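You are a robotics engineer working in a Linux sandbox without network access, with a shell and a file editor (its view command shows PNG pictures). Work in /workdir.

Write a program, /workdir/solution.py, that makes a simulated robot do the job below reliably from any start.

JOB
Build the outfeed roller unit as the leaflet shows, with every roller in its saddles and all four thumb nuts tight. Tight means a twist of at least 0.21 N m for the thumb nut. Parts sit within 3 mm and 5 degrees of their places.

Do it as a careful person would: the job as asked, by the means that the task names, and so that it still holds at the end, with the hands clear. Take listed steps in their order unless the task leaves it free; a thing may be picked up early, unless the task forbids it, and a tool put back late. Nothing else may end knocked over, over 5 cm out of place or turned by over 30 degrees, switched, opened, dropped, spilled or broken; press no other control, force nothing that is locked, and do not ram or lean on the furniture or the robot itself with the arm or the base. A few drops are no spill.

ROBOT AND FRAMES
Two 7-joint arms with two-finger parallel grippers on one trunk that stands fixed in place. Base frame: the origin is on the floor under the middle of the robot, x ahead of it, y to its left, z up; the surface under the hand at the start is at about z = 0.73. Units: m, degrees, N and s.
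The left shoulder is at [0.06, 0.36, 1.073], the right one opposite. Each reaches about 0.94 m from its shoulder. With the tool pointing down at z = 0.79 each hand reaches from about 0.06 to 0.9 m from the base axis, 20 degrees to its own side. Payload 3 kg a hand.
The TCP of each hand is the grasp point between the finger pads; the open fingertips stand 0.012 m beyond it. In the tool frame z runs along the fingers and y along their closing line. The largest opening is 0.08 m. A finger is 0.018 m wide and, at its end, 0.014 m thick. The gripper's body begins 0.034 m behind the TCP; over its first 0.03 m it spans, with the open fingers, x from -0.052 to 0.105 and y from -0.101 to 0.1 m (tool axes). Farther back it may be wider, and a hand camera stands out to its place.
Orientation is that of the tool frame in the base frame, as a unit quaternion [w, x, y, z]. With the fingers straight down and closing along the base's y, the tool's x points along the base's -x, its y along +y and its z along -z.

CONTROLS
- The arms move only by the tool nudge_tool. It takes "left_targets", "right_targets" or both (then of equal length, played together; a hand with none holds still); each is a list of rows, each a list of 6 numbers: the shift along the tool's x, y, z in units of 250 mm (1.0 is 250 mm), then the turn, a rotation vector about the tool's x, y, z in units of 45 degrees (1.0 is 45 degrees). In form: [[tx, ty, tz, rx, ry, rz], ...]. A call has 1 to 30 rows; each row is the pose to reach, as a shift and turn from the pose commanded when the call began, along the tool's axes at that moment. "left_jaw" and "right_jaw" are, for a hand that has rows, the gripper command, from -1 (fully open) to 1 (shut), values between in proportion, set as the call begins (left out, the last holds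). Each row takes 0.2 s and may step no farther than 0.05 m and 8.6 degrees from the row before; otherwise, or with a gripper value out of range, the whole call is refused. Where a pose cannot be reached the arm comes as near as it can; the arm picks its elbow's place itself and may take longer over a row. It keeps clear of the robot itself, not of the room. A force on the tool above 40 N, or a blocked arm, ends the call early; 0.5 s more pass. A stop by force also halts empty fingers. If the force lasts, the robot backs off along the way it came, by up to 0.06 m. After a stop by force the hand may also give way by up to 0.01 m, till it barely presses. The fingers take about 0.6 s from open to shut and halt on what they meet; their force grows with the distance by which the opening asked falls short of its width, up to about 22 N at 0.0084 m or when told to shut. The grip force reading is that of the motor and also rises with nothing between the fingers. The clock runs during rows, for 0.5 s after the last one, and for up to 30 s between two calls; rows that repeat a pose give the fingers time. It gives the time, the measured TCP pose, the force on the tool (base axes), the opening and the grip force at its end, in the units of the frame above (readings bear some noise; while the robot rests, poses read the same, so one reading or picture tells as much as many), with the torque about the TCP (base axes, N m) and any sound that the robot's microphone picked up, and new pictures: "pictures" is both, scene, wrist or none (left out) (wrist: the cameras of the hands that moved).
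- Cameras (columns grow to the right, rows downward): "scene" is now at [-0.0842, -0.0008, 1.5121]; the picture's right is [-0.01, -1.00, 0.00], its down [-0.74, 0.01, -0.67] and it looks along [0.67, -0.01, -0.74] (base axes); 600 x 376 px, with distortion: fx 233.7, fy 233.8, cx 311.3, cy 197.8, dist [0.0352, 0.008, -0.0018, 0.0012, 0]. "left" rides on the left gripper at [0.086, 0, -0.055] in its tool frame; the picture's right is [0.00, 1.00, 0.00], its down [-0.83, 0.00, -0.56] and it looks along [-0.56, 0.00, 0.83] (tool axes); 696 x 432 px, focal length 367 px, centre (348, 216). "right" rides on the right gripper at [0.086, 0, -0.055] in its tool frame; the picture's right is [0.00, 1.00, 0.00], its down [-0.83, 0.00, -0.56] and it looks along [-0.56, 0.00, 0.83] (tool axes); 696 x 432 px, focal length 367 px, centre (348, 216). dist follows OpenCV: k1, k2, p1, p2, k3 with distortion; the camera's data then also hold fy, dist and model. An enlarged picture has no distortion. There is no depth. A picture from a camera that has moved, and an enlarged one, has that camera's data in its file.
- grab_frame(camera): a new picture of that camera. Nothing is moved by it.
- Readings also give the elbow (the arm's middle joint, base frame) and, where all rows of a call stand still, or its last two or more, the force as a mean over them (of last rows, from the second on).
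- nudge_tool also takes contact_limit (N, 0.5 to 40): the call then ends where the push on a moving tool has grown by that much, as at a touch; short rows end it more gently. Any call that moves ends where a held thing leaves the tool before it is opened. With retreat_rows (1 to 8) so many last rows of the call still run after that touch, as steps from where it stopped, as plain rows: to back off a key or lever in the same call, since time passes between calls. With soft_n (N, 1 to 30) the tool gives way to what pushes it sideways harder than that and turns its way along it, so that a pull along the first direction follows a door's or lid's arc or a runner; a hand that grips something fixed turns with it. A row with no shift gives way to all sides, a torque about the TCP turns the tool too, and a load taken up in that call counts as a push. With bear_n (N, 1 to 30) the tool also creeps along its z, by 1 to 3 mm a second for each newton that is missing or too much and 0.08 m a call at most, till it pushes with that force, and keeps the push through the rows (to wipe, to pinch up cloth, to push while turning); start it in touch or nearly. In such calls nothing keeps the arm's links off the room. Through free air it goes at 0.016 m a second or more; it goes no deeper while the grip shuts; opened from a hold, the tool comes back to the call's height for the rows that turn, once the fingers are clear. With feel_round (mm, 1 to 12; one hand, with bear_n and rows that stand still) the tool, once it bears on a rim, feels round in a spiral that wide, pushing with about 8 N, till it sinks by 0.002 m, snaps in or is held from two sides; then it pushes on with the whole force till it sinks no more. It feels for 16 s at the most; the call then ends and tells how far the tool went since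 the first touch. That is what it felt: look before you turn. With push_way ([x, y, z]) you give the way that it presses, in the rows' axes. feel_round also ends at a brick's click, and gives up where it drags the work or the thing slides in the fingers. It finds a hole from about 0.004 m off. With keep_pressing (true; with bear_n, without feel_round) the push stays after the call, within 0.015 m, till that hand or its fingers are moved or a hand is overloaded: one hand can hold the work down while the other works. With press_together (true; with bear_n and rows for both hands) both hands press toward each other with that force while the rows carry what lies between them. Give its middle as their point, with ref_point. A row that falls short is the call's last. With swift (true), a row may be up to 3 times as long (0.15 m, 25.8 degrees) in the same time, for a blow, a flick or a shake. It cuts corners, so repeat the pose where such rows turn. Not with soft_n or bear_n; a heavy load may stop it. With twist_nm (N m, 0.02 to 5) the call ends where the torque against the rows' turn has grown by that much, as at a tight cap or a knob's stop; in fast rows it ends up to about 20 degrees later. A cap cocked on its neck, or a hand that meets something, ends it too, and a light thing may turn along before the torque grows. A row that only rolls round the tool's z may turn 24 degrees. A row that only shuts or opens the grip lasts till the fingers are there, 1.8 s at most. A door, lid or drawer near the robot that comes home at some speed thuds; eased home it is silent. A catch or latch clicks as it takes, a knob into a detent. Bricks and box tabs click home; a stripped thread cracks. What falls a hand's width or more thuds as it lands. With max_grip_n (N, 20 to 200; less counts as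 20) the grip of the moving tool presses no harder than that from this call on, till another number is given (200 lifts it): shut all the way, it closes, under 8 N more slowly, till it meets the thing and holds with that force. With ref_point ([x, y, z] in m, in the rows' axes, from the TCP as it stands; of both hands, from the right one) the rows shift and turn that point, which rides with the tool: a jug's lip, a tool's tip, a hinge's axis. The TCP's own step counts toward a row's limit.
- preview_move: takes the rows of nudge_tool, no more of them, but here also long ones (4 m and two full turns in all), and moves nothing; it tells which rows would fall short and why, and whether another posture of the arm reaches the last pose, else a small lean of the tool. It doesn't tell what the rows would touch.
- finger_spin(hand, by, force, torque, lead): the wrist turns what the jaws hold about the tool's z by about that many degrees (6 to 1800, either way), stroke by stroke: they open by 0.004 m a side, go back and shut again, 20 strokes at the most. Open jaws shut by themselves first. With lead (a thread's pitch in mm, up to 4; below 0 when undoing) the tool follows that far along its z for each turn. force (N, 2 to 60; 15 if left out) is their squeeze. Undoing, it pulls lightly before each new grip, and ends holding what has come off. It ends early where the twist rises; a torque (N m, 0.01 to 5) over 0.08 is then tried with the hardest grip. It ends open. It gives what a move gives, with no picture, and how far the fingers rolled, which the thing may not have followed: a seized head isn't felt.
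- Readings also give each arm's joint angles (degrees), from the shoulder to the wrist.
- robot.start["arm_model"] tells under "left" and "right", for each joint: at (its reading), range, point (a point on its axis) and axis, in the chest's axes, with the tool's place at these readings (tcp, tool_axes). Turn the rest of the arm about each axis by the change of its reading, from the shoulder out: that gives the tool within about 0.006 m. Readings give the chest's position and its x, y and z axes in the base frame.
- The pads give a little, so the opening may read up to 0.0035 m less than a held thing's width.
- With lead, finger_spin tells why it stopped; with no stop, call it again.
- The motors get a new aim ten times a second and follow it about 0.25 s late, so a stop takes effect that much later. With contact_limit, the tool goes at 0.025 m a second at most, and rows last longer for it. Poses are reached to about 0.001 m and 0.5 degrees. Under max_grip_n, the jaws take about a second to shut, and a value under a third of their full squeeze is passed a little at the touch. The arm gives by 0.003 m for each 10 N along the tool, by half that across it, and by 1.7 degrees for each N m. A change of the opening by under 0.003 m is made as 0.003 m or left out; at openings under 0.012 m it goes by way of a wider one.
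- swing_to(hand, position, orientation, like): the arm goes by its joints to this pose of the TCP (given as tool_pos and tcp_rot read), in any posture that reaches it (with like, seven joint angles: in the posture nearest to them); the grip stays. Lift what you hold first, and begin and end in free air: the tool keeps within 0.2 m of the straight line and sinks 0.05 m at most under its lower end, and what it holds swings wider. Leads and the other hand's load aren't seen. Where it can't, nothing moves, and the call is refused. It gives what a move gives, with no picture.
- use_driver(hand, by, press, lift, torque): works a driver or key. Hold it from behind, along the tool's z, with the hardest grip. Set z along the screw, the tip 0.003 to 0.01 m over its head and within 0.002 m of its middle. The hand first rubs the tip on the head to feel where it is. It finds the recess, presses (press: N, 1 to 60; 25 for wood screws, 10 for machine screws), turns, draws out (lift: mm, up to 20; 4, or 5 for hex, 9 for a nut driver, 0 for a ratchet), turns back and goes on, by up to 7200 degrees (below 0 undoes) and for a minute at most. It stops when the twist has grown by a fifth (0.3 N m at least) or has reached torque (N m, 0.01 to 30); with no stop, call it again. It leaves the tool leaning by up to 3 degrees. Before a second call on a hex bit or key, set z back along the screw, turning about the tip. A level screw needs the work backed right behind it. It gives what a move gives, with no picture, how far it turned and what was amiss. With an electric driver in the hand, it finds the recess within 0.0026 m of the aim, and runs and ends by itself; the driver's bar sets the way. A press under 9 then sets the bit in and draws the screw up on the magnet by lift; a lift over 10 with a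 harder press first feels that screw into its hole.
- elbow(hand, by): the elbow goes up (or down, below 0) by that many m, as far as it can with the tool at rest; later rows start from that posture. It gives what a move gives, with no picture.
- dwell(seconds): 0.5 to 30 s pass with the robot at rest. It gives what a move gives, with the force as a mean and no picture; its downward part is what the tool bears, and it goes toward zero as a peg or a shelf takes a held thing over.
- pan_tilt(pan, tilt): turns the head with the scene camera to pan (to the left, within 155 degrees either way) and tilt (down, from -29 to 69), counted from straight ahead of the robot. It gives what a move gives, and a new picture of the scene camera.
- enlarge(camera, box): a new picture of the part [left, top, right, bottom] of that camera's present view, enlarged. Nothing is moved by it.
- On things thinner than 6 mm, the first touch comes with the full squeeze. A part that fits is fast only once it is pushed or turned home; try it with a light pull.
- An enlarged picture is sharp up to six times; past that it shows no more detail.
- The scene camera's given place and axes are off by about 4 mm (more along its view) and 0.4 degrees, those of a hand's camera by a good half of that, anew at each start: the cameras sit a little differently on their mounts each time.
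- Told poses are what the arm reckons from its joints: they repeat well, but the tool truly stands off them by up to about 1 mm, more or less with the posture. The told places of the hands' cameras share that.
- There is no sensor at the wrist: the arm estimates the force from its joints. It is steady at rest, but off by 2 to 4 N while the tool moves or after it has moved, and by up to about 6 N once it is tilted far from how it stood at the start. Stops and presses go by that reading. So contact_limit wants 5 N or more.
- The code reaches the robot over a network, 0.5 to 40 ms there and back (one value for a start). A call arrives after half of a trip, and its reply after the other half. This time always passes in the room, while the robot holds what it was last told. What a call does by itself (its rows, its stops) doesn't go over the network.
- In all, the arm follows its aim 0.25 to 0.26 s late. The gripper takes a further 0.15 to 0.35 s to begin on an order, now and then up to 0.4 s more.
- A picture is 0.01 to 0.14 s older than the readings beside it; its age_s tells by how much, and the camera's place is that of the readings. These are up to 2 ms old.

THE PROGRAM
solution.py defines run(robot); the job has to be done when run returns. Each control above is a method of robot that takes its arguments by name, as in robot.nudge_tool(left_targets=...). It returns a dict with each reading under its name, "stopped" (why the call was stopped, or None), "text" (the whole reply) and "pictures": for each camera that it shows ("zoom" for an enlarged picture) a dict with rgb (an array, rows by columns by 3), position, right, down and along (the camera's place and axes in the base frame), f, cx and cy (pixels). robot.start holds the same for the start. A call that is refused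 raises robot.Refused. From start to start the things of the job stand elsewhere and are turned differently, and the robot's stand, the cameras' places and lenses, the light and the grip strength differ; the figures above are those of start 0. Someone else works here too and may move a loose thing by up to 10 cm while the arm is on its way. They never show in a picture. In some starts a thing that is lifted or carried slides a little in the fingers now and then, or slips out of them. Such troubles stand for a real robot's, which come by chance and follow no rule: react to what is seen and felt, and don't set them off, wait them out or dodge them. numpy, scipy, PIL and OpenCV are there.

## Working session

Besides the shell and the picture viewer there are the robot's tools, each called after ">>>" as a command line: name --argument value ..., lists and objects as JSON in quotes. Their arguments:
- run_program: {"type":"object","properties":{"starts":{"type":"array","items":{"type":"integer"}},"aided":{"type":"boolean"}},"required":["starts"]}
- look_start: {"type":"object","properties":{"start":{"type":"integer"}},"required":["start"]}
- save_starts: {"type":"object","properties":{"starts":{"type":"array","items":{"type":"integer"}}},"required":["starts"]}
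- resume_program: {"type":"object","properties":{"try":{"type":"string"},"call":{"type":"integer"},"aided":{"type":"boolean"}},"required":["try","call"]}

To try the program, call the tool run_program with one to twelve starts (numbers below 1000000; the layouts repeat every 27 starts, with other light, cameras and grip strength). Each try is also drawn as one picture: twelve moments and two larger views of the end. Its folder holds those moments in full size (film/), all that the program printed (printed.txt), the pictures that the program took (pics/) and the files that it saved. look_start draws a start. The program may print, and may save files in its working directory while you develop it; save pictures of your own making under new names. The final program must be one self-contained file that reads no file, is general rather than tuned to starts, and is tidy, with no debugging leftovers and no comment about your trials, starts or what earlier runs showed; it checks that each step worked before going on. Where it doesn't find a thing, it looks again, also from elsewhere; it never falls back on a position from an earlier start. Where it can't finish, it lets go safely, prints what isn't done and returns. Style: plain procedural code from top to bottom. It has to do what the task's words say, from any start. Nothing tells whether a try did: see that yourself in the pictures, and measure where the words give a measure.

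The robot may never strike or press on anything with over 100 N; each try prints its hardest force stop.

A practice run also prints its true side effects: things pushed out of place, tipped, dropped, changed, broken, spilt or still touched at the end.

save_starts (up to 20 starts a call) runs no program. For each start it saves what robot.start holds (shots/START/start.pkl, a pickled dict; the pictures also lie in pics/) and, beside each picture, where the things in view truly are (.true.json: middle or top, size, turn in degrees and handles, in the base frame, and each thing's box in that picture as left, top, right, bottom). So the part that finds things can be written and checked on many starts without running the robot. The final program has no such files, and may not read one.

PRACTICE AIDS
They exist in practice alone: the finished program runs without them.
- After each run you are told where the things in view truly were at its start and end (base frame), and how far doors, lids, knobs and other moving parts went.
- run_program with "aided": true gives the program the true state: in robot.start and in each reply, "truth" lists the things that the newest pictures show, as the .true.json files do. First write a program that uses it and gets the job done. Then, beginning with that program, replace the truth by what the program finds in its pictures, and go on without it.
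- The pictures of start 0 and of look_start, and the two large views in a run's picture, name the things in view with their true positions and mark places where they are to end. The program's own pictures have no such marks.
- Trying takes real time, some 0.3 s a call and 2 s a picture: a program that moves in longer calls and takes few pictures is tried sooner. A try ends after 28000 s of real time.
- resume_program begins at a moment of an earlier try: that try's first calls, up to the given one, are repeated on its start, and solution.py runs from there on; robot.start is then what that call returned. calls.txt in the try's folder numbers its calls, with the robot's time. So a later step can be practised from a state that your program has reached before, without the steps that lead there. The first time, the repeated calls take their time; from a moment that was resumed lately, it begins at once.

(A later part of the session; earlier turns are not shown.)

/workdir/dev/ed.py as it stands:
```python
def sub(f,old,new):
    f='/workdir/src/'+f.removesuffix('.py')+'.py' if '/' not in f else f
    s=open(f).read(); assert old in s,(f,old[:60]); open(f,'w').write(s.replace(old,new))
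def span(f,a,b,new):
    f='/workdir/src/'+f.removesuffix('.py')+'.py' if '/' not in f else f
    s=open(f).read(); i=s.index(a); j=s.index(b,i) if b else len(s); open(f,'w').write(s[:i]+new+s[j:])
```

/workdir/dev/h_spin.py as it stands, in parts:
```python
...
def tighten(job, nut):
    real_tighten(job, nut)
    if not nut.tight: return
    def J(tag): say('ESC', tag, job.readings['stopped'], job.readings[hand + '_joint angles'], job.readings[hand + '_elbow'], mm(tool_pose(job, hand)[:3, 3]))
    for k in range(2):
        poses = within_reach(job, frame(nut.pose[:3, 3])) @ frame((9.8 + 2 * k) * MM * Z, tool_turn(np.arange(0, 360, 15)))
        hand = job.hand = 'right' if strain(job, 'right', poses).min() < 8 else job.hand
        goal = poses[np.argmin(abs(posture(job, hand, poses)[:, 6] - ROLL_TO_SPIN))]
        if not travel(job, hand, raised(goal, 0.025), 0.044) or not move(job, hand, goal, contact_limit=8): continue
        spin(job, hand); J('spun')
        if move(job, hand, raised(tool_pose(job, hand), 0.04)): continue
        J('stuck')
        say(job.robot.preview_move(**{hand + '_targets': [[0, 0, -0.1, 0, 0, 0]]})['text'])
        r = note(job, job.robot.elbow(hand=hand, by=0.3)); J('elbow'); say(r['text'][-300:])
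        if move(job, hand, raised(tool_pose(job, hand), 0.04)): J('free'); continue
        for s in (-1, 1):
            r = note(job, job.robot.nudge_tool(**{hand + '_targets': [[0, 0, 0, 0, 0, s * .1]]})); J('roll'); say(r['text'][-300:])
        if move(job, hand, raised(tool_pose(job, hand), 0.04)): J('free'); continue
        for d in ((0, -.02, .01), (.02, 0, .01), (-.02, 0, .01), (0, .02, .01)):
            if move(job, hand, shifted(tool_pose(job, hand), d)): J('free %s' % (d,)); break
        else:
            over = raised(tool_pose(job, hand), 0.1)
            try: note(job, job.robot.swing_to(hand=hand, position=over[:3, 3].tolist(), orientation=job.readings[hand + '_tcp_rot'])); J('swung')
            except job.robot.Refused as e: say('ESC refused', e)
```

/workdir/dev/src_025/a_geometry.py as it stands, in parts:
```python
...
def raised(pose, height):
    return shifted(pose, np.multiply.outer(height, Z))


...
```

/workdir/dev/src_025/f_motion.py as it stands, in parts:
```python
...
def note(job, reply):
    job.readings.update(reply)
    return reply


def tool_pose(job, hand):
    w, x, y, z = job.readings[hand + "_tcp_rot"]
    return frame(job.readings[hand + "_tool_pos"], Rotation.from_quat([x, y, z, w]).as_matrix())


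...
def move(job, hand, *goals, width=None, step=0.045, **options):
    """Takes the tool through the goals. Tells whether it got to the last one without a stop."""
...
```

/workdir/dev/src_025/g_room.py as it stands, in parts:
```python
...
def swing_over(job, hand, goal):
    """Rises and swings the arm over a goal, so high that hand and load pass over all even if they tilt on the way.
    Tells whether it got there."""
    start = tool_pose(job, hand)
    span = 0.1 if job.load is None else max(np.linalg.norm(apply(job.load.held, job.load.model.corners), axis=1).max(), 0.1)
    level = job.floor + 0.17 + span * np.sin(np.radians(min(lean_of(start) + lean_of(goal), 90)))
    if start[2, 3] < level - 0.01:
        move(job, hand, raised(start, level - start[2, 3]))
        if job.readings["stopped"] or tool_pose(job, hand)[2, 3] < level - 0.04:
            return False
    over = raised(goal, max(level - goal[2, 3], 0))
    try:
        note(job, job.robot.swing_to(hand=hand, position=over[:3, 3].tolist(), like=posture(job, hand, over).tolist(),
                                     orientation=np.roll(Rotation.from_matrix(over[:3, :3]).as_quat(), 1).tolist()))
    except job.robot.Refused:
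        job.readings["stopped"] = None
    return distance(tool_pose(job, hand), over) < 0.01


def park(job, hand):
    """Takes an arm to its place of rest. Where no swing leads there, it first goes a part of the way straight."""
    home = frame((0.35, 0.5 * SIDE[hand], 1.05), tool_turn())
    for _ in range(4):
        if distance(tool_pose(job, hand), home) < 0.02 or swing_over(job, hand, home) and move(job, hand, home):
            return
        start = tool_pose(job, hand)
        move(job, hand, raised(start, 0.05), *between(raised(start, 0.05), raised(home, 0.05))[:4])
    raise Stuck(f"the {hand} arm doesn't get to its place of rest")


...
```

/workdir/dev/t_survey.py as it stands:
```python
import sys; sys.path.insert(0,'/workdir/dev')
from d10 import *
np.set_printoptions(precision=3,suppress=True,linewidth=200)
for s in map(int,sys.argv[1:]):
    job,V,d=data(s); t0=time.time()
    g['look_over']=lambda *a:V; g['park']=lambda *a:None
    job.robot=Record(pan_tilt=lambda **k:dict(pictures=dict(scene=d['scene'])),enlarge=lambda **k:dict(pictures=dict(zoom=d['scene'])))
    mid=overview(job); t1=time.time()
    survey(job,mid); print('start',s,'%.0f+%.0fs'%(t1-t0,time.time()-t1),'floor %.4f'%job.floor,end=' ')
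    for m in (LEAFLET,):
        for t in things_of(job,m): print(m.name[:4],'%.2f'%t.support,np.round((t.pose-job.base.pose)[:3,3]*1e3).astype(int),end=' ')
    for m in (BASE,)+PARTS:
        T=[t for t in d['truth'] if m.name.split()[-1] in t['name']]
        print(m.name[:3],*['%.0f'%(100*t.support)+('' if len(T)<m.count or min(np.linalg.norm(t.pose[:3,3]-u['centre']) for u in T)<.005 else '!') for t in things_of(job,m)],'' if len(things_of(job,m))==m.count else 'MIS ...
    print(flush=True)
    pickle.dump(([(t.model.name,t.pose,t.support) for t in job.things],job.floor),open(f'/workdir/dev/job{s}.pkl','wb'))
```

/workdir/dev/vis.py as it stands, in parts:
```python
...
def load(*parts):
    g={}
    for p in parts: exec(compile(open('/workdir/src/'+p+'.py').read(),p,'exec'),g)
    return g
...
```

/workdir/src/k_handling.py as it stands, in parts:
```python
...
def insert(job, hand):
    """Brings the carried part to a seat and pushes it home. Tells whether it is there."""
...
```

```bash
cd /workdir && ls runs/028_start57 | head; cat > /tmp/t1.py <<'EOF'
import pickle
L=pickle.load(open('/workdir/runs/028_start57/log.pkl','rb'))
for t in L[-1][3]:
    if 'nut' in t['name'] or 'bed' in t['name']: print(t)
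EOF
./py /tmp/t1.py; grep -rl -i "finger_spin" dev | head; ls dev | tr '\n' ' '
```

```text
calls.txt
film
film.png
log.pkl
pics
printed.txt
solution.py
states.pkl
dev/trace.py
dev/exp3.py
dev/sol_017.py
dev/src_025/k_handling.py
dev/src_017/k_handling.py
dev/src_024/k_handling.py
dev/brief.py
dev/src_015/k_handling.py
dev/src_012/k_handling.py
dev/exp2.py
again.py brief.py bundle.py cams.pkl d10.py ed.py exp1.py exp2.py exp3.py exp4.py exp5.py exp6.py flip.py h_keeper.py h_spin.py hk.sh job0.pkl job1.pkl job10.pkl job12.pkl job13.pkl job2.pkl job3.pkl job5.pkl job6.pkl job7.pkl job8.pkl job9.pkl lib0.py lib1.py load.py log.sh meas1.py meas2.py meas3.py meas4.py meas5.py meas6.py meas7.py mk.py mont.py rdiff.py regress.py respot.py rl.py seg.sh sol_017.py src_012 src_015 src_017 src_024 src_025 t1.py t_mat.py t_plan.py t_seeds.py t_seeds2.py t_shows.py t_survey.py t_vis.py tile.py trace.py vis.py why.py 
```

```bash
cd /workdir && cat dev/exp3.py | head -80; cat > /tmp/t1.py <<'EOF'
import pickle
L=pickle.load(open('/workdir/runs/028_start57/log.pkl','rb'))
print(L[-1][3])
EOF
./py /tmp/t1.py | cut -c1-1500; ls runs | tr '\n' ' '
```

```text
def run(robot):
    job=Record(robot=robot,readings=dict(robot.start),aim={},shoulders={h:np.array([.06,.36*SIDE[h],1.073]) for h in HANDS})
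    h='right'
    def show(tag):
        r=job.readings; R=tool_pose(job,h)
        print(tag,r['t'],'yaw %.1f'%np.degrees(np.arctan2(R[1,0],R[0,0])),'M',r[h+'_moment'],'w',r[h+'_grip_width'],r[h+'_tool_pos'],r[h+'_joint angles'][-1],r['stopped'])
    def roll(a,n=1,**kw):
        note(job,robot.nudge_tool(right_targets=[[0,0,0,0,0,a/45*(i+1)/n] for i in range(n)]+[[0,0,0,0,0,a/45]],**kw)); show('roll %g'%a)
    show('start')
    roll(3);roll(3);roll(-3);roll(-3)
    set_jaws(job,h,0); show('grip')
    for i in range(8): roll(-2)
    for i in range(6): roll(-4)
    for i in range(22): roll(3)
    set_jaws(job,h,.04); show('open')
    for t in (.3,.45,.6):
        r=note(job,robot.finger_spin(hand=h,by=360,force=15,torque=t,lead=1.25)); print(t,r['fingers rolled'],r['strokes'],r['text'].splitlines()[-1]); show('spun')
[{'name': 'side rail', 'centre': [0.638, -0.092, 0.774], 'size': [0.288, 0.026, 0.034], 'yaw': -91.0, 'tilt': 0, 'foot_top_z': [0.757, 0.791]}, {'name': 'keeper strip', 'centre': [0.785, -0.093, 0.795], 'size': [0.288, 0.022, 0.008], 'yaw': 89.0, 'tilt': 0, 'foot_top_z': [0.791, 0.799]}, {'name': 'side rail', 'centre': [0.785, -0.093, 0.774], 'size': [0.288, 0.026, 0.034], 'yaw': 89.0, 'tilt': 0, 'foot_top_z': [0.757, 0.791]}, {'name': 'keeper strip', 'centre': [0.639, -0.092, 0.795], 'size': [0.288, 0.022, 0.008], 'yaw': 89.0, 'tilt': 0, 'foot_top_z': [0.791, 0.799]}, {'name': 'nylon saddle', 'centre': [0.507, -0.236, 0.738], 'size': [0.024, 0.016, 0.022], 'yaw': -87.0, 'tilt': 90, 'foot_top_z': [0.73, 0.746]}, {'name': 'nylon saddle', 'centre': [0.512, -0.383, 0.738], 'size': [0.024, 0.016, 0.022], 'yaw': -136.0, 'tilt': 90, 'foot_top_z': [0.73, 0.746]}, {'name': 'nylon saddle', 'centre': [0.666, -0.29, 0.75], 'size': [0.024, 0.016, 0.022], 'yaw': 7.0, 'tilt':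 0, 'foot_top_z': [0.739, 0.761]}, {'name': 'nylon saddle', 'centre': [0.609, -0.271, 0.75], 'size': [0.024, 0.016, 0.022], 'yaw': 7.0, 'tilt': 0, 'foot_top_z': [0.739, 0.761]}, {'name': 'nylon saddle', 'centre': [0.607, -0.509, 0.741], 'size': [0.024, 0.016, 0.022], 'yaw': 163.0, 'tilt': 0, 'foot_top_z': [0.73, 0.752]}, {'name': 'nylon saddle', 'centre': [0.811, -0.514, 0.738], 'size': [0.024, 0.016, 0.022], 'yaw': -175.0, 'tilt': 90, 'foot_top_z': [0.73, 0.746]}, {'name': 'nylon saddle', 'centre': [0.505, -0.099, 0.7
002_start0 003_start0 004_start0 005_start0 005_start1 005_start2 005_start3 005_start5 005_start6 006_start0 006_start1 006_start10 006_start11 006_start12 006_start2 006_start3 006_start4 006_start5 006_start6 006_start8 006_start9 007_start0 008_start0 009_start0 010_start0 010_start1 010_start10 010_start12 010_start13 010_start2 010_start3 010_start5 010_start6 010_start7 010_start8 010_start9 011_start0 011_start1 011_start8 012_start0 012_start1 012_start2 012_start8 013_start0 014_start2 014_start3 015_start1 015_start2 015_start3 015_start8 016_start2 017_start1 017_start10 017_start13 017_start5 018_start10 019_start10 020_start2 020_start5 021_start2 021_start5 022_start2 022_start5 023_start27 023_start31 023_start33 023_start36 024_start28 024_start29 024_start30 024_start34 024_start35 024_start38 025_start29 025_start30 025_start32 025_start37 025_start38 025_start39 026_start37 027_start30 028_start30 028_start33 028_start38 028_start57 
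```

```bash
cd /workdir && for r in 008_start0 009_start0 007_start0; do echo == $r; grep -c "" runs/$r/printed.txt; grep -q "spun" runs/$r/printed.txt && cut -c1-150 runs/$r/printed.txt | head -70; done; cat > /tmp/t1.py <<'EOF'
import pickle
L=pickle.load(open('/workdir/runs/028_start57/log.pkl','rb'))
for t in L[-1][3]:
    if 'nut' in t['name'] or 'bed' in t['name']: print(t)
print(set(t['name'] for t in L[-1][3]))
EOF
./py /tmp/t1.py
```

```text
== 008_start0
189
== 009_start0
49
start 277.5 yaw -110.6 M [0.11, -0.28, -0.1] w 0.0427 [0.5952, -0.0683, 0.8215] -31.2 the twist at the wrist rose to the torque asked for
roll 3 278.4 yaw -114.0 M [0.05, -0.31, -0.08] w 0.0427 [0.5953, -0.0686, 0.8214] -28.4 None
roll 3 279.3 yaw -116.7 M [0.21, -0.22, -0.03] w 0.0427 [0.5953, -0.0686, 0.8213] -26.0 None
roll -3 280.2 yaw -113.8 M [0.09, -0.36, -0.15] w 0.0427 [0.5953, -0.0686, 0.8213] -28.5 None
roll -3 281.1 yaw -110.9 M [0.05, -0.46, -0.07] w 0.0427 [0.5952, -0.0684, 0.8213] -31.0 None
grip 282.8 yaw -110.7 M [0.03, -0.44, 0.08] w 0.0277 [0.5952, -0.0685, 0.8213] -31.2 None
roll -2 283.7 yaw -109.1 M [0.15, -0.34, -0.18] w 0.0275 [0.5952, -0.0684, 0.8213] -32.6 None
roll -2 284.6 yaw -107.2 M [0.0, -0.3, -0.26] w 0.0275 [0.5951, -0.0684, 0.8213] -34.2 None
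roll -2 285.5 yaw -105.2 M [0.13, -0.12, -0.3] w 0.0275 [0.5951, -0.0685, 0.8213] -36.1 None
roll -2 286.4 yaw -103.5 M [0.32, -0.28, -0.33] w 0.0275 [0.5951, -0.0685, 0.8213] -37.6 None
roll -2 287.3 yaw -101.4 M [0.12, -0.47, -0.47] w 0.0275 [0.5951, -0.0685, 0.8214] -39.5 None
roll -2 288.3 yaw -99.2 M [0.04, -0.54, -0.33] w 0.0275 [0.5951, -0.0685, 0.8214] -41.4 None
roll -2 289.2 yaw -97.3 M [0.27, -0.21, -0.25] w 0.0275 [0.5951, -0.0685, 0.8214] -43.1 None
roll -2 290.1 yaw -94.9 M [0.3, -0.41, -0.29] w 0.0275 [0.5951, -0.0685, 0.8214] -45.1 None
roll -4 291.0 yaw -91.1 M [0.21, -0.23, -0.09] w 0.0275 [0.595, -0.0685, 0.8214] -48.5 None
roll -4 291.9 yaw -86.9 M [0.14, -0.17, -0.27] w 0.0275 [0.595, -0.0685, 0.8214] -52.3 None
roll -4 292.8 yaw -83.1 M [0.2, -0.63, -0.18] w 0.0275 [0.595, -0.0685, 0.8214] -55.9 None
roll -4 293.8 yaw -78.8 M [0.19, -0.32, -0.05] w 0.0275 [0.595, -0.0684, 0.8214] -59.2 None
roll -4 294.7 yaw -74.9 M [0.22, -0.37, -0.14] w 0.0275 [0.5949, -0.0684, 0.8214] -62.6 None
roll -4 295.6 yaw -70.9 M [0.16, -0.34, -0.1] w 0.0275 [0.5949, -0.0684, 0.8215] -66.5 None
roll 3 296.5 yaw -73.7 M [0.29, -0.23, -0.05] w 0.0275 [0.595, -0.0684, 0.8215] -63.9 None
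roll 3 297.4 yaw -76.9 M [0.29, -0.31, -0.08] w 0.0275 [0.595, -0.0684, 0.8215] -61.1 None
roll 3 298.3 yaw -79.8 M [0.25, -0.12, -0.05] w 0.0275 [0.595, -0.0684, 0.8214] -58.6 None
roll 3 299.2 yaw -82.7 M [0.16, -0.28, -0.03] w 0.0275 [0.595, -0.0684, 0.8214] -56.1 None
roll 3 300.2 yaw -85.7 M [0.19, -0.39, -0.13] w 0.0275 [0.5951, -0.0684, 0.8214] -53.5 None
roll 3 301.1 yaw -88.5 M [0.2, -0.39, 0.04] w 0.0275 [0.5951, -0.0685, 0.8214] -51.0 None
roll 3 302.0 yaw -91.8 M [0.18, -0.26, -0.01] w 0.0275 [0.5951, -0.0683, 0.8213] -47.8 None
roll 3 302.9 yaw -94.6 M [0.23, -0.27, 0.13] w 0.0275 [0.5951, -0.0684, 0.8213] -45.3 None
roll 3 303.8 yaw -97.7 M [0.27, -0.38, 0.06] w 0.0275 [0.5951, -0.0684, 0.8213] -42.7 None
roll 3 304.8 yaw -100.6 M [0.32, -0.4, 0.11] w 0.0275 [0.5951, -0.0683, 0.8213] -40.2 None
roll 3 305.7 yaw -103.4 M [0.04, -0.35, 0.13] w 0.0275 [0.5952, -0.0683, 0.8213] -37.7 None
roll 3 306.6 yaw -106.3 M [0.23, -0.14, 0.19] w 0.0275 [0.5952, -0.0685, 0.8213] -35.3 None
roll 3 307.5 yaw -109.4 M [0.02, -0.35, 0.28] w 0.0277 [0.5952, -0.0683, 0.8213] -32.5 None
roll 3 308.4 yaw -112.3 M [-0.05, -0.33, 0.25] w 0.028 [0.5954, -0.0682, 0.8213] -30.0 None
roll 3 309.3 yaw -115.4 M [0.29, -0.19, 0.01] w 0.0283 [0.5952, -0.0683, 0.8213] -27.0 None
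roll 3 310.2 yaw -118.4 M [0.04, -0.23, 0.21] w 0.0285 [0.5953, -0.0683, 0.8212] -24.3 None
roll 3 311.2 yaw -121.4 M [0.19, -0.32, 0.03] w 0.0286 [0.5954, -0.0681, 0.8212] -21.6 None
roll 3 312.1 yaw -124.5 M [0.1, -0.39, 0.0] w 0.0286 [0.5954, -0.0683, 0.8212] -19.1 None
roll 3 313.0 yaw -127.6 M [0.13, -0.34, -0.11] w 0.0286 [0.5954, -0.0683, 0.8212] -16.3 None
roll 3 313.9 yaw -130.5 M [0.12, -0.29, -0.17] w 0.0285 [0.5955, -0.0682, 0.8212] -13.7 None
roll 3 314.8 yaw -133.5 M [0.25, -0.48, 0.0] w 0.0285 [0.5955, -0.0684, 0.8212] -11.2 None
roll 3 315.8 yaw -136.8 M [0.03, -0.44, -0.05] w 0.028 [0.5955, -0.0685, 0.8211] -8.3 None
open 316.9 yaw -136.8 M [0.1, -0.37, -0.01] w 0.04 [0.5955, -0.0685, 0.8211] -8.3 None
0.3 2.0 2 stopped: the twist at the wrist rose to the torque asked for
spun 328.5 yaw -145.9 M [0.23, -0.24, -0.04] w 0.0437 [0.5956, -0.0686, 0.8212] 0.2 the twist at the wrist rose to the torque asked for
0.45 360.0 4 strokes: 4
spun 360.6 yaw -146.7 M [-0.02, -0.22, -0.13] w 0.0426 [0.5951, -0.0691, 0.821] -2.0 None
0.6 360.0 4 strokes: 4
spun 391.4 yaw -147.4 M [0.03, -0.35, -0.08] w 0.0426 [0.594, -0.068, 0.8205] -0.9 None
== 007_start0
261
{'side rail', 'steel roller', 'nylon saddle', 'keeper strip'}
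```

```bash
cd /workdir && cat > /tmp/e1.py <<'EOF'
import sys; sys.path.insert(0,'/workdir/dev')
from ed import *
sub('g_room','''Where no swing leads there, it first goes a part of the way straight."""''','''Where no swing leads there, it lifts its elbow and goes a part of the way straight."""''')
sub('g_room','''        start = tool_pose(job, hand)
        move(job, hand, raised(start, 0.05), *between''','''        note(job, job.robot.elbow(hand=hand, by=0.3))
        start = tool_pose(job, hand)
        move(job, hand, raised(start, 0.05), *between''')
EOF
python3 /tmp/e1.py; (./py dev/t_survey.py 0 1 2 3 5 6 > /tmp/s1.txt 2>&1 &) ; ./py dev/t_survey.py 7 8 9 10 12 13 > /tmp/s2.txt 2>&1; sleep 20; cut -c1-250 /tmp/s1.txt /tmp/s2.txt
```

```text
start 0 3+26s floor 0.7291 leaf 0.82 [314 -38 104] bas 75 | sid 71 76 | sad 75 73 80 64 78 65 72 71 | rol 74 67 68 65 | kee 77 78 | thu 70 74 74 74 | 
start 1 2+27s floor 0.7286 leaf 0.78 [321  69 103] bas 81 | sid 73 71 | sad 70 70 66 81 73 75 73 77 | rol 65 69 58 58 | kee 79 79 | thu 71 74 71 72 | 
start 2 2+113s floor 0.7304 leaf 0.78 [320 -11 103] bas 60 | sid 77 54 | sad 66 62 57 54 54 54 52 48 | rol 64 62 65 61 | kee 60 59 | thu 64 57 56 51 | 
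start 3 3+41s floor 0.7284 leaf 0.77 [326 -32 102] bas 64 | sid 64 66 | sad 72 67 69 78 73 74 70 76 | rol 71 69 68 53 | kee 72 74 | thu 74 77 74 70 | 
start 5 2+31s floor 0.7290 leaf 0.76 [317 -26 102] bas 75 | sid 63 71 | sad 66 77 72 69 71 70 78 71 | rol 66 65 65 64 | kee 76 76 | thu 69 74 69 74 | 
start 7 3+49s floor 0.7293 leaf 0.76 [345  41 102] bas 70 | sid 71 79 | sad 76 75 79 80 79 83 81 61 | rol 68 67 61 61 | kee 80 82 | thu 74 73 71 74 | 
start 8 2+22s floor 0.7295 leaf 0.74 [329  58 102] bas 76 | sid 67 69 | sad 65 75 70 75 77 72 73 75 | rol 64 65 62 62 | kee 79 79 | thu 74 72 71 66 | 
start 9 3+36s floor 0.7295 leaf 0.66 [318 -38 103] bas 64 | sid 73 71 | sad 73 75 72 72 78 66 76 71 | rol 68 67 64 54 | kee 77 80 | thu 72 77 72 75 | 
start 10 2+32s floor 0.7294 leaf 0.74 [301 -29 104] bas 70 | sid 71 61 | sad 70 72 69 74 70 70 70 63 | rol 63 65 63 63 | kee 67 70 | thu 67 68 69 65 | 
start 12 5+29s floor 0.7285 leaf 0.79 [299 -32 105] bas 75 | sid 71 78 | sad 71 72 74 70 67 72 75 71 | rol 65 62 63 63 | kee 77 75 | thu 68 71 73 65 | 
start 13 2+51s floor 0.7308 leaf 0.83 [315 -40 102] bas 60 | sid 64 65 | sad 68 72 65 63 77 72 69 62 | rol 73 72 65 72 | kee 75 73 | thu 69 74 67 60 | 
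```

```bash
cd /workdir && cat /tmp/s1.txt | tail -1 | cut -c1-250; cat src/a_geometry.py src/b_shapes.py src/d_edges.py
```

```text
start 6 4+30s floor 0.7298 leaf 0.74 [306  55 101] bas 71 | sid 72 69 | sad 74 66 69 74 71 69 69 69 | rol 68 68 65 61 | kee 71 75 | thu 69 68 75 74 | 
import itertools

import cv2
import numpy as np
from scipy.spatial.transform import Rotation

MM = 0.001
X, Y, Z = np.eye(3)


class Record:
    """A few named values."""

    def __init__(self, **values):
        vars(self).update(values)


# ---------------------------------------------------------------- poses (4 x 4 matrices)

def unit(vector):
    return vector / np.maximum(np.linalg.norm(vector, axis=-1, keepdims=True), 1e-12)


def rotation_by(vector):
    angle, cross = np.linalg.norm(vector, axis=-1)[..., None, None], np.cross(np.eye(3), unit(vector)[..., None, :])
    return np.eye(3) + np.sin(angle) * cross + (1 - np.cos(angle)) * cross @ cross


def turn(axis, degrees):
    return rotation_by(np.multiply.outer(np.radians(degrees), axis))


def arc(cosine):
    return np.degrees(np.arccos(np.clip(cosine, -1, 1)))


def angle_of(rotation):
    return arc((np.trace(rotation, axis1=-2, axis2=-1) - 1) / 2)


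def frame(place=(0, 0, 0), rotation=np.eye(3)):
    place, rotation = np.asarray(place, float), np.asarray(rotation)
    pose = np.zeros(np.broadcast_shapes(place.shape[:-1], rotation.shape[:-2]) + (4, 4))
    pose[..., :3, :3], pose[..., :3, 3], pose[..., 3, 3] = rotation, place, 1
    return pose


def inverse(pose):
    back = np.swapaxes(pose[..., :3, :3], -1, -2)
    return frame(-(back @ pose[..., :3, 3:])[..., 0], back)


def apply(pose, points):
    return points @ np.swapaxes(pose[..., :3, :3], -1, -2) + pose[..., None, :3, 3]


def shifted(pose, shift):
    return frame(shift) @ pose


def raised(pose, height):
    return shifted(pose, np.multiply.outer(height, Z))


def distance(first, second):
    return np.linalg.norm(first[..., :3, 3] - second[..., :3, 3], axis=-1)


def levelled(pose):
    return frame(pose[:3, 3], turn(Z, np.degrees(np.arctan2(pose[1, 0], pose[0, 0]))))


def squared(pose):
    """The pose turned a little, so that the axis which is nearest to upright stands so."""
    axis = pose[:3, np.argmax(abs(pose[2, :3]))]
    return frame(pose[:3, 3], rotation_by(np.cross(axis, Z) * np.sign(axis[2])) @ pose[:3, :3])


def grid(*axes):
    return np.array(list(itertools.product(*axes)), float)


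# ---------------------------------------------------------------- shapes (given in mm)

def block(xs, ys, zs):
    """A convex solid: its corners, and its faces as normals and offsets."""
    low, high = np.sort([xs, ys, zs]).T * MM
    return Record(corners=grid(xs, ys, zs) * MM, normals=np.r_[np.eye(3), -np.eye(3)], offsets=np.r_[high, -low],
                  radius=None)


def spokes(axis, count):
    return turn(axis, np.arange(count) * 360 / count) @ np.roll(axis, 1)


def rod(start, end, diameter):
    """A cylinder along a coordinate axis, as a convex solid."""
    start, end, radius = np.multiply(start, MM), np.multiply(end, MM), diameter / 2 * MM
    axis = unit(end - start)
    out = spokes(axis, 16)
    return Record(corners=np.r_[start + radius * out, end + radius * out], normals=np.r_[out, [axis, -axis]],
                  offsets=np.r_[out @ start + 0.98 * radius, axis @ end, -axis @ start],
                  radius=radius, start=start, end=end, axis=axis)


def loop(corners):
    return list(zip(corners, np.roll(corners, -1, axis=0)))


def ring(middle, axis, diameter, count=16):
    return loop(middle + spokes(axis, count) * diameter / 2 / np.cos(np.pi / count))


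def rectangle(x, z, length, width):
    return loop(np.array([(-1, -1, 0), (1, -1, 0), (1, 1, 0), (-1, 1, 0)]) * (length / 2, width / 2, 0) + (x, 0, z))


def prism(half_profile, width):
    """The edges of a shape with a mirrored (x, z) profile, drawn out along y."""
    profile = half_profile + [(-x, z) for x, z in half_profile[::-1]]
    near, far = (np.array([(x, y, z) for x, z in profile]) for y in (-width / 2, width / 2))
    return loop(near) + loop(far) + list(zip(near, far))


def shape(name, solids, edges, spacing, **more):
    """Solids hide things and collide; the edges, as points with directions, are what pictures show."""
    points, tangents = [], []
    for start, end in np.array(edges, float):
        count = max(1, round(np.linalg.norm(end - start) / spacing))
        points += [(start + (end - start) * (i + 0.5) / count) * MM for i in range(count)]
        tangents += [unit(end - start)] * count
    corners = np.concatenate([solid.corners for solid in solids])
    return Record(name=name, solids=solids, points=np.array(points), tangents=np.array(tangents), corners=corners,
                  spacing=spacing * MM, size=np.ptp(corners, axis=0), **more)


def moved_solid(solid, pose):
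    normals = solid.normals @ pose[:3, :3].T
    moved = Record(corners=apply(pose, solid.corners), normals=normals, offsets=solid.offsets + normals @ pose[:3, 3],
                   radius=solid.radius)
    if solid.radius:
        moved.start, moved.end = apply(pose, np.array([solid.start, solid.end]))
        moved.axis = pose[:3, :3] @ solid.axis
    return moved


def compound(members):
    """One shape made of several, each given with its pose."""
    return Record(solids=[moved_solid(solid, pose) for model, pose in members for solid in model.solids],
                  points=np.concatenate([apply(pose, model.points) for model, pose in members]),
                  tangents=np.concatenate([model.tangents @ pose[:3, :3].T for model, pose in members]),
                  spacing=5 * MM, size=members[0][0].size)


def inside(model, points, margin=0):
    return np.any([np.all(points @ solid.normals.T <= solid.offsets + margin, axis=-1) for solid in model.solids], axis=0)


# ---------------------------------------------------------------- fitting shapes to pictures

def camera_pose(picture):
    axes = np.array([picture["right"], picture["down"], picture["along"]]).T
    return frame(picture["position"], Rotation.from_matrix(axes).as_matrix())


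def make_view(picture, correction=np.eye(4)):
    """A picture with its camera's pose, and a pyramid of its logarithm, in which shadows keep their contrast."""
    pose = camera_pose(picture) @ correction
    levels = [np.log(picture["rgb"].astype(np.float32) + 15)]
    for _ in range(4):
        levels.append(cv2.pyrDown(levels[-1]))
    return Record(levels=levels, pose=pose, eye=pose[:3, 3], focal=picture["f"],
                  centre=np.array([picture["cx"], picture["cy"]]) - 0.5, open=np.ones(levels[0].shape[:2], np.uint8))


def masked_view(view, bodies):
    """The view without what these convex bodies, given by their corners, cover."""
    mask = view.open.copy()
    for corners in bodies:
        cv2.fillConvexPoly(mask, cv2.convexHull(project(view, corners)[0].astype(np.int32)), 0)
    return Record(**{**vars(view), "open": mask})


def moved_view(view, change):
    pose = change @ view.pose
    return Record(**{**vars(view), "pose": pose, "eye": pose[:3, 3]})


def project(view, points):
    """Pixels and depths of points."""
    local = (points - view.eye) @ view.pose[:3, :3]
    depth = np.maximum(local[..., 2], 0.005)
    return local[..., :2] / depth[..., None] * view.focal + view.centre, depth


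def in_sight(view, pixels):
    height, width = view.open.shape
    inside = np.all((pixels > 3) & (pixels < (width - 4, height - 4)), axis=-1)
    columns, rows = np.where(inside[..., None], pixels, 0).astype(int).T
    return inside & (view.open[rows, columns].T > 0)


def hidden(solids, points, eye):
    """Tells which points lie behind the solids, seen from the eye."""
    behind = np.zeros(np.broadcast_shapes(points.shape, eye.shape)[:-1], bool)
    for solid in solids:
        normals = solid.normals.astype(np.float32)
        room = (solid.offsets - 0.4 * MM).astype(np.float32)[:, None] - normals @ np.swapaxes(points, -1, -2).astype(np.float32)
        rate = normals @ np.swapaxes(eye - points, -1, -2).astype(np.float32) + 1e-12
        meet = room / rate
        behind |= np.where(rate < 0, meet, 0).max(-2).clip(0) < np.where(rate > 0, meet, 1).min(-2)
    return behind


def visible_edges(model, poses, eye):
    """Edge points and directions of a shape at several poses, and which of them face the eye."""
    local_eye = apply(inverse(poses), eye[None])
    points = [np.broadcast_to(model.points, (len(poses),) + model.points.shape)]
    tangents = [model.tangents]
    for solid in (solid for solid in model.solids if solid.radius):
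        away = local_eye - solid.start
        away = away - (away @ solid.axis)[..., None] * solid.axis
        ratio = np.minimum(solid.radius / np.linalg.norm(away, axis=-1, keepdims=True), 1)
        count = max(2, round(np.linalg.norm(solid.end - solid.start) / model.spacing))
        spine = solid.start + np.outer((np.arange(count) + 0.5) / count, solid.end - solid.start)
        for side in (-1, 1):
            out = unit(away) * ratio + side * np.cross(solid.axis, unit(away)) * np.sqrt(1 - ratio ** 2)
            points.append(spine + solid.radius * out)
            tangents.append(np.tile(solid.axis, (count, 1)))
    points, tangents = np.concatenate(points, axis=1), np.concatenate(tangents)
    world, along = apply(poses, points), tangents @ np.swapaxes(poses[:, :3, :3], 1, 2)
    across_view = np.linalg.norm(np.cross(along, unit(world - eye)), axis=-1) > 0.25
    return world, along, across_view & ~hidden(model.solids, points, local_eye)


def match_edges(view, model, pose, reach, screens=()):
    """Looks to both sides of each edge point for the picture's edge. Gives the points, the normals of the
    planes in which they are seen, how far they lie off these planes, the edges' strengths (0 to 1), and which
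    of them run along the shape."""
    points, tangents, seen = (a[0] for a in visible_edges(model, pose[None], view.eye))
    seen &= in_sight(view, project(view, points)[0])
    for other in screens:
        back = inverse(other.pose)
        seen &= ~hidden(other.model.solids, apply(back, points), apply(back, view.eye[None]))
    points, tangents = points[seen], tangents[seen]
    if not len(points):
        return points, points, np.zeros(0), np.zeros(0), np.zeros(0, bool)
    pixels, depth = project(view, points)
    ahead = project(view, points + tangents * MM)[0] - pixels
    along = unit(ahead)
    across = along[:, ::-1] * (-1, 1)
    step = np.maximum(reach * view.focal / depth / 7, 0.7)
    stride = np.maximum(np.linalg.norm(ahead, axis=1) * min(model.spacing / MM, 3) / 6, 0.7)
    level = int(np.clip(np.log2(np.median(step) * 1.2), 0, 4))
    offsets = np.arange(-9, 10)
    spots = (pixels[:, None, None] + (across * step[:, None])[:, None, None] * offsets[:, None, None]
             + (along * stride[:, None])[:, None, None] * np.arange(-2, 3)[:, None]) / 2 ** level
    strips = cv2.remap(view.levels[level], spots.reshape(len(points), -1, 2).astype(np.float32), None,
                       cv2.INTER_LINEAR, borderMode=cv2.BORDER_REPLICATE).reshape(len(points), 19, 5, 3)
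    slopes = strips[:, 2:] - strips[:, :-2]
    clean = np.maximum(np.linalg.norm(slopes.mean(2), axis=-1) - 0.7 * np.linalg.norm(slopes.std(2), axis=-1), 0)
    light = np.exp(strips).mean(2)
    contrast = np.linalg.norm(light[:, 2:] - light[:, :-2], axis=-1)
    before, middle, after = contrast[:, :-2], contrast[:, 1:-1], contrast[:, 2:]
    peaks = (middle >= before) & (middle > after)
    strength = peaks * clean[:, 1:-1] / (clean[:, 1:-1] + 0.08)
    where = offsets[2:-2] + np.clip((after - before) / (2 * (2 * middle - before - after) + 1e-9), -0.5, 0.5)
    misses = where * (step * depth / view.focal)[:, None]
    wide = np.maximum(reach, 2 * depth / view.focal)[:, None]
    best = np.arange(len(points)), np.argmax(strength * clean[:, 1:-1] ** 0.25 * np.exp(-(misses / wide) ** 2), axis=1)
    found = pixels + across * (where[best] * step)[:, None]
    rays = np.c_[(found - view.centre) / view.focal, np.ones(len(found))] @ view.pose[:3, :3].T
    normals = unit(np.cross(rays, tangents))
    return points, normals, np.sum(normals * (points - view.eye), axis=1), strength[best], abs(tangents @ pose[:3, 0]) > 0.9


def gather_edges(views, model, pose, reach, screens=()):
    return [np.concatenate(a) for a in zip(*(match_edges(view, model, pose, reach, screens) for view in views))]


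def fit(views, model, pose, reaches=(3, 2, 1.2, 0.8), trust=(20, 20, 20, 30, 30, 30), prior=None, screens=(),
        pivot=(0, 0, 0)):
    """Moves a shape till its edges lie on those of the pictures. Reaches are in mm; trust is how far (mm at the pivot,
    then degrees, in the base's axes) the pose is expected to be from the prior. Neighbouring edge points err alike, so
    a view counts as a dozen of them at most."""
    prior = pose if prior is None else prior
    stiffness = 1 / np.r_[np.multiply(trust[:3], MM), np.radians(trust[3:])] ** 2
    for reach in np.multiply(reaches, MM):
        points, normals, misses, strength, _ = gather_edges(views, model, pose, reach, screens)
        middle, expected = ((either @ frame(pivot))[:3, 3] for either in (pose, prior))
        slopes = np.c_[normals, np.cross(points - middle, normals)]
        drift = np.r_[middle - expected, Rotation.from_matrix(pose[:3, :3] @ prior[:3, :3].T).as_rotvec()]
        change, worth = np.zeros(6), strength ** 2 / max(np.sum(strength ** 2) / (12 * len(views)), 1) / (0.5 * reach) ** 2
        for tolerance in np.array([1, 0.6, 0.4, 0.35]) * reach:
            weights = worth / (1 + ((misses + slopes @ change) / tolerance) ** 2) ** 2
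            change = -np.linalg.solve(slopes.T * weights @ slopes + np.diag(stiffness),
                                      slopes.T @ (weights * misses) + stiffness * drift)
        pose = frame(middle + change[:3], rotation_by(change[3:])) @ shifted(pose, -middle)
    return pose


def agreement(misses, strength, tolerance):
    return strength * np.exp(-0.5 * (misses / tolerance) ** 2)


def judged(views, model, pose, screens=(), tolerance=0.6 * MM):
    """A shape at a pose as a find, with the number of its edge points in view and how well the pictures support them,
    from 0 to 1. Of a long one, the ends weigh as much as the sides."""
    _, _, misses, strength, lengthwise = gather_edges(views, model, pose, 1.5 * tolerance, screens)
    agreed = agreement(misses, strength, tolerance)
    if model.size[0] < 0.1:
        support = agreed.sum() / max(len(agreed), 15)
    else:
        support = np.sqrt(np.prod([agreed[group].sum() / max(group.sum(), 6) for group in (lengthwise, ~lengthwise)]))
    return Record(model=model, pose=pose, support=support, edges=len(agreed), seat=None, tries=0, tight=False)


def shows(view, part, screens):
    """Tells whether this one view bears a part out: a long one along its sides, a small one by edges of all directions."""
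    _, normals, misses, strength, lengthwise = match_edges(view, part.model, part.pose, 0.9 * MM, screens)
    weights = lengthwise[:, None] if part.model.outline else (normals @ view.pose[:3, :3] @ spokes(Z, 12).T) ** 4
    return np.min(agreement(misses, strength, 0.6 * MM) @ weights / (weights.sum(0) + 2)) > 0.39


def fits(views, model, starts, screens=(), tolerance=0.6 * MM, **how):
    """Fits a shape from several starts, and gives the fits as things. Screens are things that may hide it."""
    points = apply(starts[0], model.points[::4])
    screens = [other for other in screens if inside(other.model, apply(inverse(other.pose), points), 0.025).any()]
    return [judged(views, model, fit(views, model, start, screens=screens, **how), screens, tolerance) for start in starts]


def best_fit(*what, **how):
    return max(fits(*what, **how), key=lambda find: find.support)
```

```bash
cd /workdir && cat src/e_search.py; cat src/*.py | awk '{ if (length($0) > 120) n++; if (length($0) > 125) m++ } END {print n, m}'; cat src/*.py | wc
```

```text
# ---------------------------------------------------------------- finding the parts

TABLE = 0.73
CELL = 2.5 * MM
CORNER = np.array([0.25, -0.75])
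CELLS = (330, 600)
BINS = 12


def pixel_size(view, place):
    return np.linalg.norm(place - view.eye) / view.focal


def level_for(view, place, size):
    """The level of a view's pyramid whose pixels come nearest to that size at that place."""
    return int(np.clip(np.log2(size / pixel_size(view, place)) + 0.5, 0, 4))


def from_above(view, image, height):
    """A picture (at any level of its pyramid) laid on the level grid at that height, and where it is valid."""
    lens = np.array([[view.focal, 0, view.centre[0]], [0, view.focal, view.centre[1]], [0, 0, 1]])
    mapping = lens @ view.pose[:3, :3].T @ np.c_[Y * CELL, X * CELL, np.r_[CORNER, height] - view.eye]
    scale = 2.0 ** np.round(np.log2(image.shape[1] / view.open.shape[1]))
    laid = cv2.warpPerspective(image, np.diag([scale, scale, 1]) @ mapping, CELLS[::-1],
                               flags=cv2.INTER_LINEAR | cv2.WARP_INVERSE_MAP, borderMode=cv2.BORDER_REPLICATE)
    valid = cv2.warpPerspective(view.open, mapping, CELLS[::-1], flags=cv2.INTER_NEAREST | cv2.WARP_INVERSE_MAP)
    near = cv2.circle(np.zeros(CELLS, np.uint8), tuple(((view.eye[:2] - CORNER) / CELL)[::-1].astype(int).tolist()),
                      int(1.6 * max(view.eye[2] - height, 0) / CELL), 1, -1)
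    return laid, cv2.erode(valid & near, np.ones((3, 3)))


def directed_edges(image):
    """For each direction of edge (counted from the rows' way towards the columns'), its strength from 0 to 1."""
    down, right = (cv2.Sobel(image, cv2.CV_32F, *order, scale=0.25) for order in ((0, 1), (1, 0)))
    dd, rr, dr = (cv2.GaussianBlur(cv2.transform(product, np.ones((1, 3))), (3, 3), 0.6)
                  for product in (down * down, right * right, down * right))
    slopes = [np.sqrt(np.maximum(dd * np.float32(s * s) + rr * np.float32(c * c) - dr * np.float32(2 * s * c), 0))
              for s, c in ((np.sin(a), np.cos(a)) for a in np.arange(BINS) * np.pi / BINS)]
    clean = np.maximum(np.array(slopes) - 1.5 * np.roll(slopes, BINS // 2, axis=0), 0)
    return clean / (clean + 0.12)


def direction_bin(along):
    return np.round(np.arctan2(along[..., 1], along[..., 0]) / np.pi * BINS).astype(int) % BINS


def best_peaks(scores, apart, count):
    """The cells of the highest local maxima."""
    rows, columns = np.nonzero((scores >= cv2.dilate(scores, np.ones((apart, apart)))) & (scores > 0))
    order = np.argsort(-scores[rows, columns])[:count]
    return list(zip(rows[order], columns[order]))


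def plan_of(views, height, tint):
    """Seen from above: the edges that the views agree on at that height, and last where they show a tint."""
    total, count = np.zeros((BINS + 1,) + CELLS, np.float32), np.zeros(CELLS, np.float32)
    for view in views:
        laid, valid = from_above(view, view.levels[level_for(view, np.r_[view.eye[:2], height], 0.7 * CELL)], height)
        left, top, wide, high = cv2.boundingRect(valid)
        part = slice(top, top + high), slice(left, left + wide)
        if min(wide, high) > 4:
            layers = [cv2.dilate(edges, np.ones((2, 2))) for edges in directed_edges(laid[part])]
            total[(...,) + part] += np.array(layers + [np.clip(laid[part] @ np.float32(tint), 0, 1)]) * valid[part]
            count += valid
    return np.pad((255 * total / (count + 0.2)).astype(np.uint8), ((0, 0), (80, 80), (80, 80)))


def outline_seeds(views, model, top):
    """Poses at which a long part's outline lies on edges and its middle has its tint, the likeliest first."""
    flat = shape("outline", model.solids, model.outline, 10)
    outline, tangents = flat.points, flat.tangents
    spine = np.outer(np.linspace(-0.48, 0.48, len(outline) // 2), X * model.size[0])
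    best, choice = np.zeros(CELLS, np.float32), np.zeros(CELLS + (2,))
    for height in TABLE - model.corners[:, 2].min() + np.arange(0, top, 9 * MM):
        plan = plan_of(views, height + outline[0, 2], model.tint)
        for yaw in np.arange(0, 180, 0.7 / model.size[0]):
            cells = np.round(np.r_[outline, spine] @ turn(Z, yaw).T / CELL).astype(int) + 80
            layers = np.r_[direction_bin(tangents @ turn(Z, yaw).T), [BINS] * len(spine)]
            score = np.zeros(CELLS, np.uint16)
            for (row, column, _), layer in zip(cells, layers):
                score += plan[layer, row:row + CELLS[0], column:column + CELLS[1]]
            better = score > best
            best[better], choice[better] = score[better], (height, yaw)
    return [frame(np.r_[CORNER + np.multiply(cell, CELL), choice[cell][0]], turn(Z, choice[cell][1]))
            for cell in best_peaks(best, 9, 6 + 6 * model.count)]


def tint_seeds(views, model, maps, top):
    """Places just over a surface at which several views show a compact patch of a small part's tint, the likeliest first."""
    patches = []
    for view in views:
        below = np.r_[view.eye[:2], TABLE]
        level = level_for(view, below, 2 * MM)
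        size = model.size[0] / pixel_size(view, below) / 2 ** level
        tint = cv2.GaussianBlur(view.levels[level] @ np.float32(model.tint), (0, 0), size / 10)
        around = np.sort([np.roll(tint, np.round(1.1 * size * out[:2]).astype(int), (0, 1)) for out in spokes(Z, 16)], axis=0)
        stands_out = np.clip(tint - (around[9] + around[13]) / 2, 0, None)
        patches.append(cv2.GaussianBlur(stands_out / (stands_out + 0.4), (0, 0), size / 5))
    heights, scores = TABLE + np.arange(0.008, top, 0.006), []
    lowest, highest = (cv2.resize(level, CELLS[::-1], interpolation=cv2.INTER_NEAREST) for level in (maps.fine, maps.coarse))
    for height in heights:
        laid, valid = (np.array(a) for a in zip(*(from_above(v, patch, height) for v, patch in zip(views, patches))))
        seen = laid * valid
        score = np.sort(seen, axis=0)[-2] + seen.sum(0) / (valid.sum(0, dtype=np.float32) + 0.5)
        scores.append(score * (height > lowest) * (height < highest + 0.024))
    return [frame(np.r_[CORNER + np.multiply(cell, CELL), heights[np.argmax([score[cell] for score in scores])]])
            for cell in best_peaks(np.max(scores, axis=0), 7, 12 + 5 * model.count)]


def seeing(views, model, pose, count):
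    """The views that show a part best."""
    shares = [in_sight(view, project(view, apply(pose, model.corners))[0]).mean() for view in views]
    order = np.argsort([pixel_size(view, pose[:3, 3]) / (share + 0.01) for view, share in zip(views, shares)])
    return [views[i] for i in order[:count] if shares[i] >= (0.25 if model.outline else 0.9)]


def likely_poses(views, model, seed):
    """Tries a part in all its rests around a seed; gives the poses whose edges the views show best."""
    poses, scores, place = seed @ frame(rotation=model.rests), 0, seed[:3, 3]
    shifts = grid(*[np.arange(-reach, reach + 0.1, 2.5) * MM for reach in model.doubt]) @ seed[:3, :3].T
    for view in views:
        level = level_for(view, place, (1.6 if model.outline else 0.9) * MM)
        points, tangents, seen = visible_edges(model, poses, view.eye)
        pixels = project(view, points)[0]
        seen &= in_sight(view, pixels)
        if not seen.any(axis=1).all():
            continue
        directions = direction_bin((project(view, points + tangents * MM)[0] - pixels)[..., ::-1])[seen]
        spots = np.round(pixels[seen] / 2 ** level).astype(int)
        moves = np.round((project(view, place + shifts)[0] - project(view, place)[0]) / 2 ** level).astype(int)
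        low = spots.min(0) + moves.min(0) - 2
        wide, high = (spots.max(0) + moves.max(0) + 3 - low).tolist()
        window = cv2.warpAffine(view.levels[level], np.c_[np.eye(2), -low], (wide, high), borderMode=cv2.BORDER_REPLICATE)
        strength = np.array([cv2.GaussianBlur(cv2.dilate(edges, np.ones((2, 2))), (3, 3), 0) for edges in directed_edges(window)])
        moves, back = np.unique(moves @ (1, wide), return_inverse=True)
        index = directions * wide * high + (spots - low) @ (1, wide)
        sums = np.add.reduceat(strength.ravel()[index[:, None] + moves], np.r_[0, np.cumsum(seen.sum(1))[:-1]])
        scores = scores + (sums / np.sqrt(seen.sum(1, keepdims=True) + 10))[:, back]
    return [shifted(poses[i], shifts[scores[i].argmax()]) for i in np.argsort(-scores.max(1))[:6]] if np.ndim(scores) else []


def is_sunk(find, things, depth=3.5 * MM):
    """Tells whether a find reaches that deep into the table, the mat or the base."""
    corners = apply(find.pose, find.model.corners)
    grounds = [thing for thing in things if thing.model in (MAT, BASE)]
    return corners[:, 2].min() < TABLE - depth or any(
        inside(ground.model, apply(inverse(ground.pose), corners), -depth).any() for ground in grounds)


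def likeliest(finds, things):
    """Of several readings of one place, the one that explains most edges well and doesn't sink into the ground."""
    most = max(find.edges for find in finds) + 1
    return max(finds, key=lambda find: find.support * np.sqrt(find.edges / most) - 0.25 * is_sunk(find, things))


def identify(views, model, seed, screens):
    """The thing that fits best near a seed, whichever way it lies; None where the views don't show that place."""
    views = seeing(views, model, seed, 4)
    starts = likely_poses(views, model, seed)
    if len(views) < 2 or not starts:
        return None
    rough = likeliest(fits(views, model, starts, screens, reaches=(3, 2, 1.2)), screens)
    if not model.outline and rough.support > 0.35 and (distance(rough.pose, seed) > 4 * MM or is_sunk(rough, screens)):
        middle = rough.pose[:3, 3] + 0.01 * Z * is_sunk(rough, screens)
        starts = likely_poses(views, model, frame(middle, seed[:3, :3]))
        rough = likeliest(fits(views, model, starts + [rough.pose], screens, reaches=(3, 2, 1.2)), screens)
    return best_fit(views, model, [rough.pose], screens, reaches=(1.2, 0.8, 0.6))


def is_borne_out(views, find, screens):
    """Tells whether a view shows a find all by itself, and a strip also shows its colour along its middle."""
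    if not any(shows(view, find, screens) for view in seeing(views, find.model, find.pose, 5)):
        return False
    if find.model not in STRIPS:
        return True
    spine, tints = apply(find.pose, np.outer(np.linspace(-0.48, 0.48, 40), X * find.model.size[0])), []
    for view in views:
        pixels = project(view, spine)[0]
        columns, rows = pixels[in_sight(view, pixels)].astype(int).T
        tints += list(view.levels[0][rows, columns] @ find.model.tint)
    return len(tints) > 0 and np.median(tints) > -0.1
40 11
   1618   10431   81668
```

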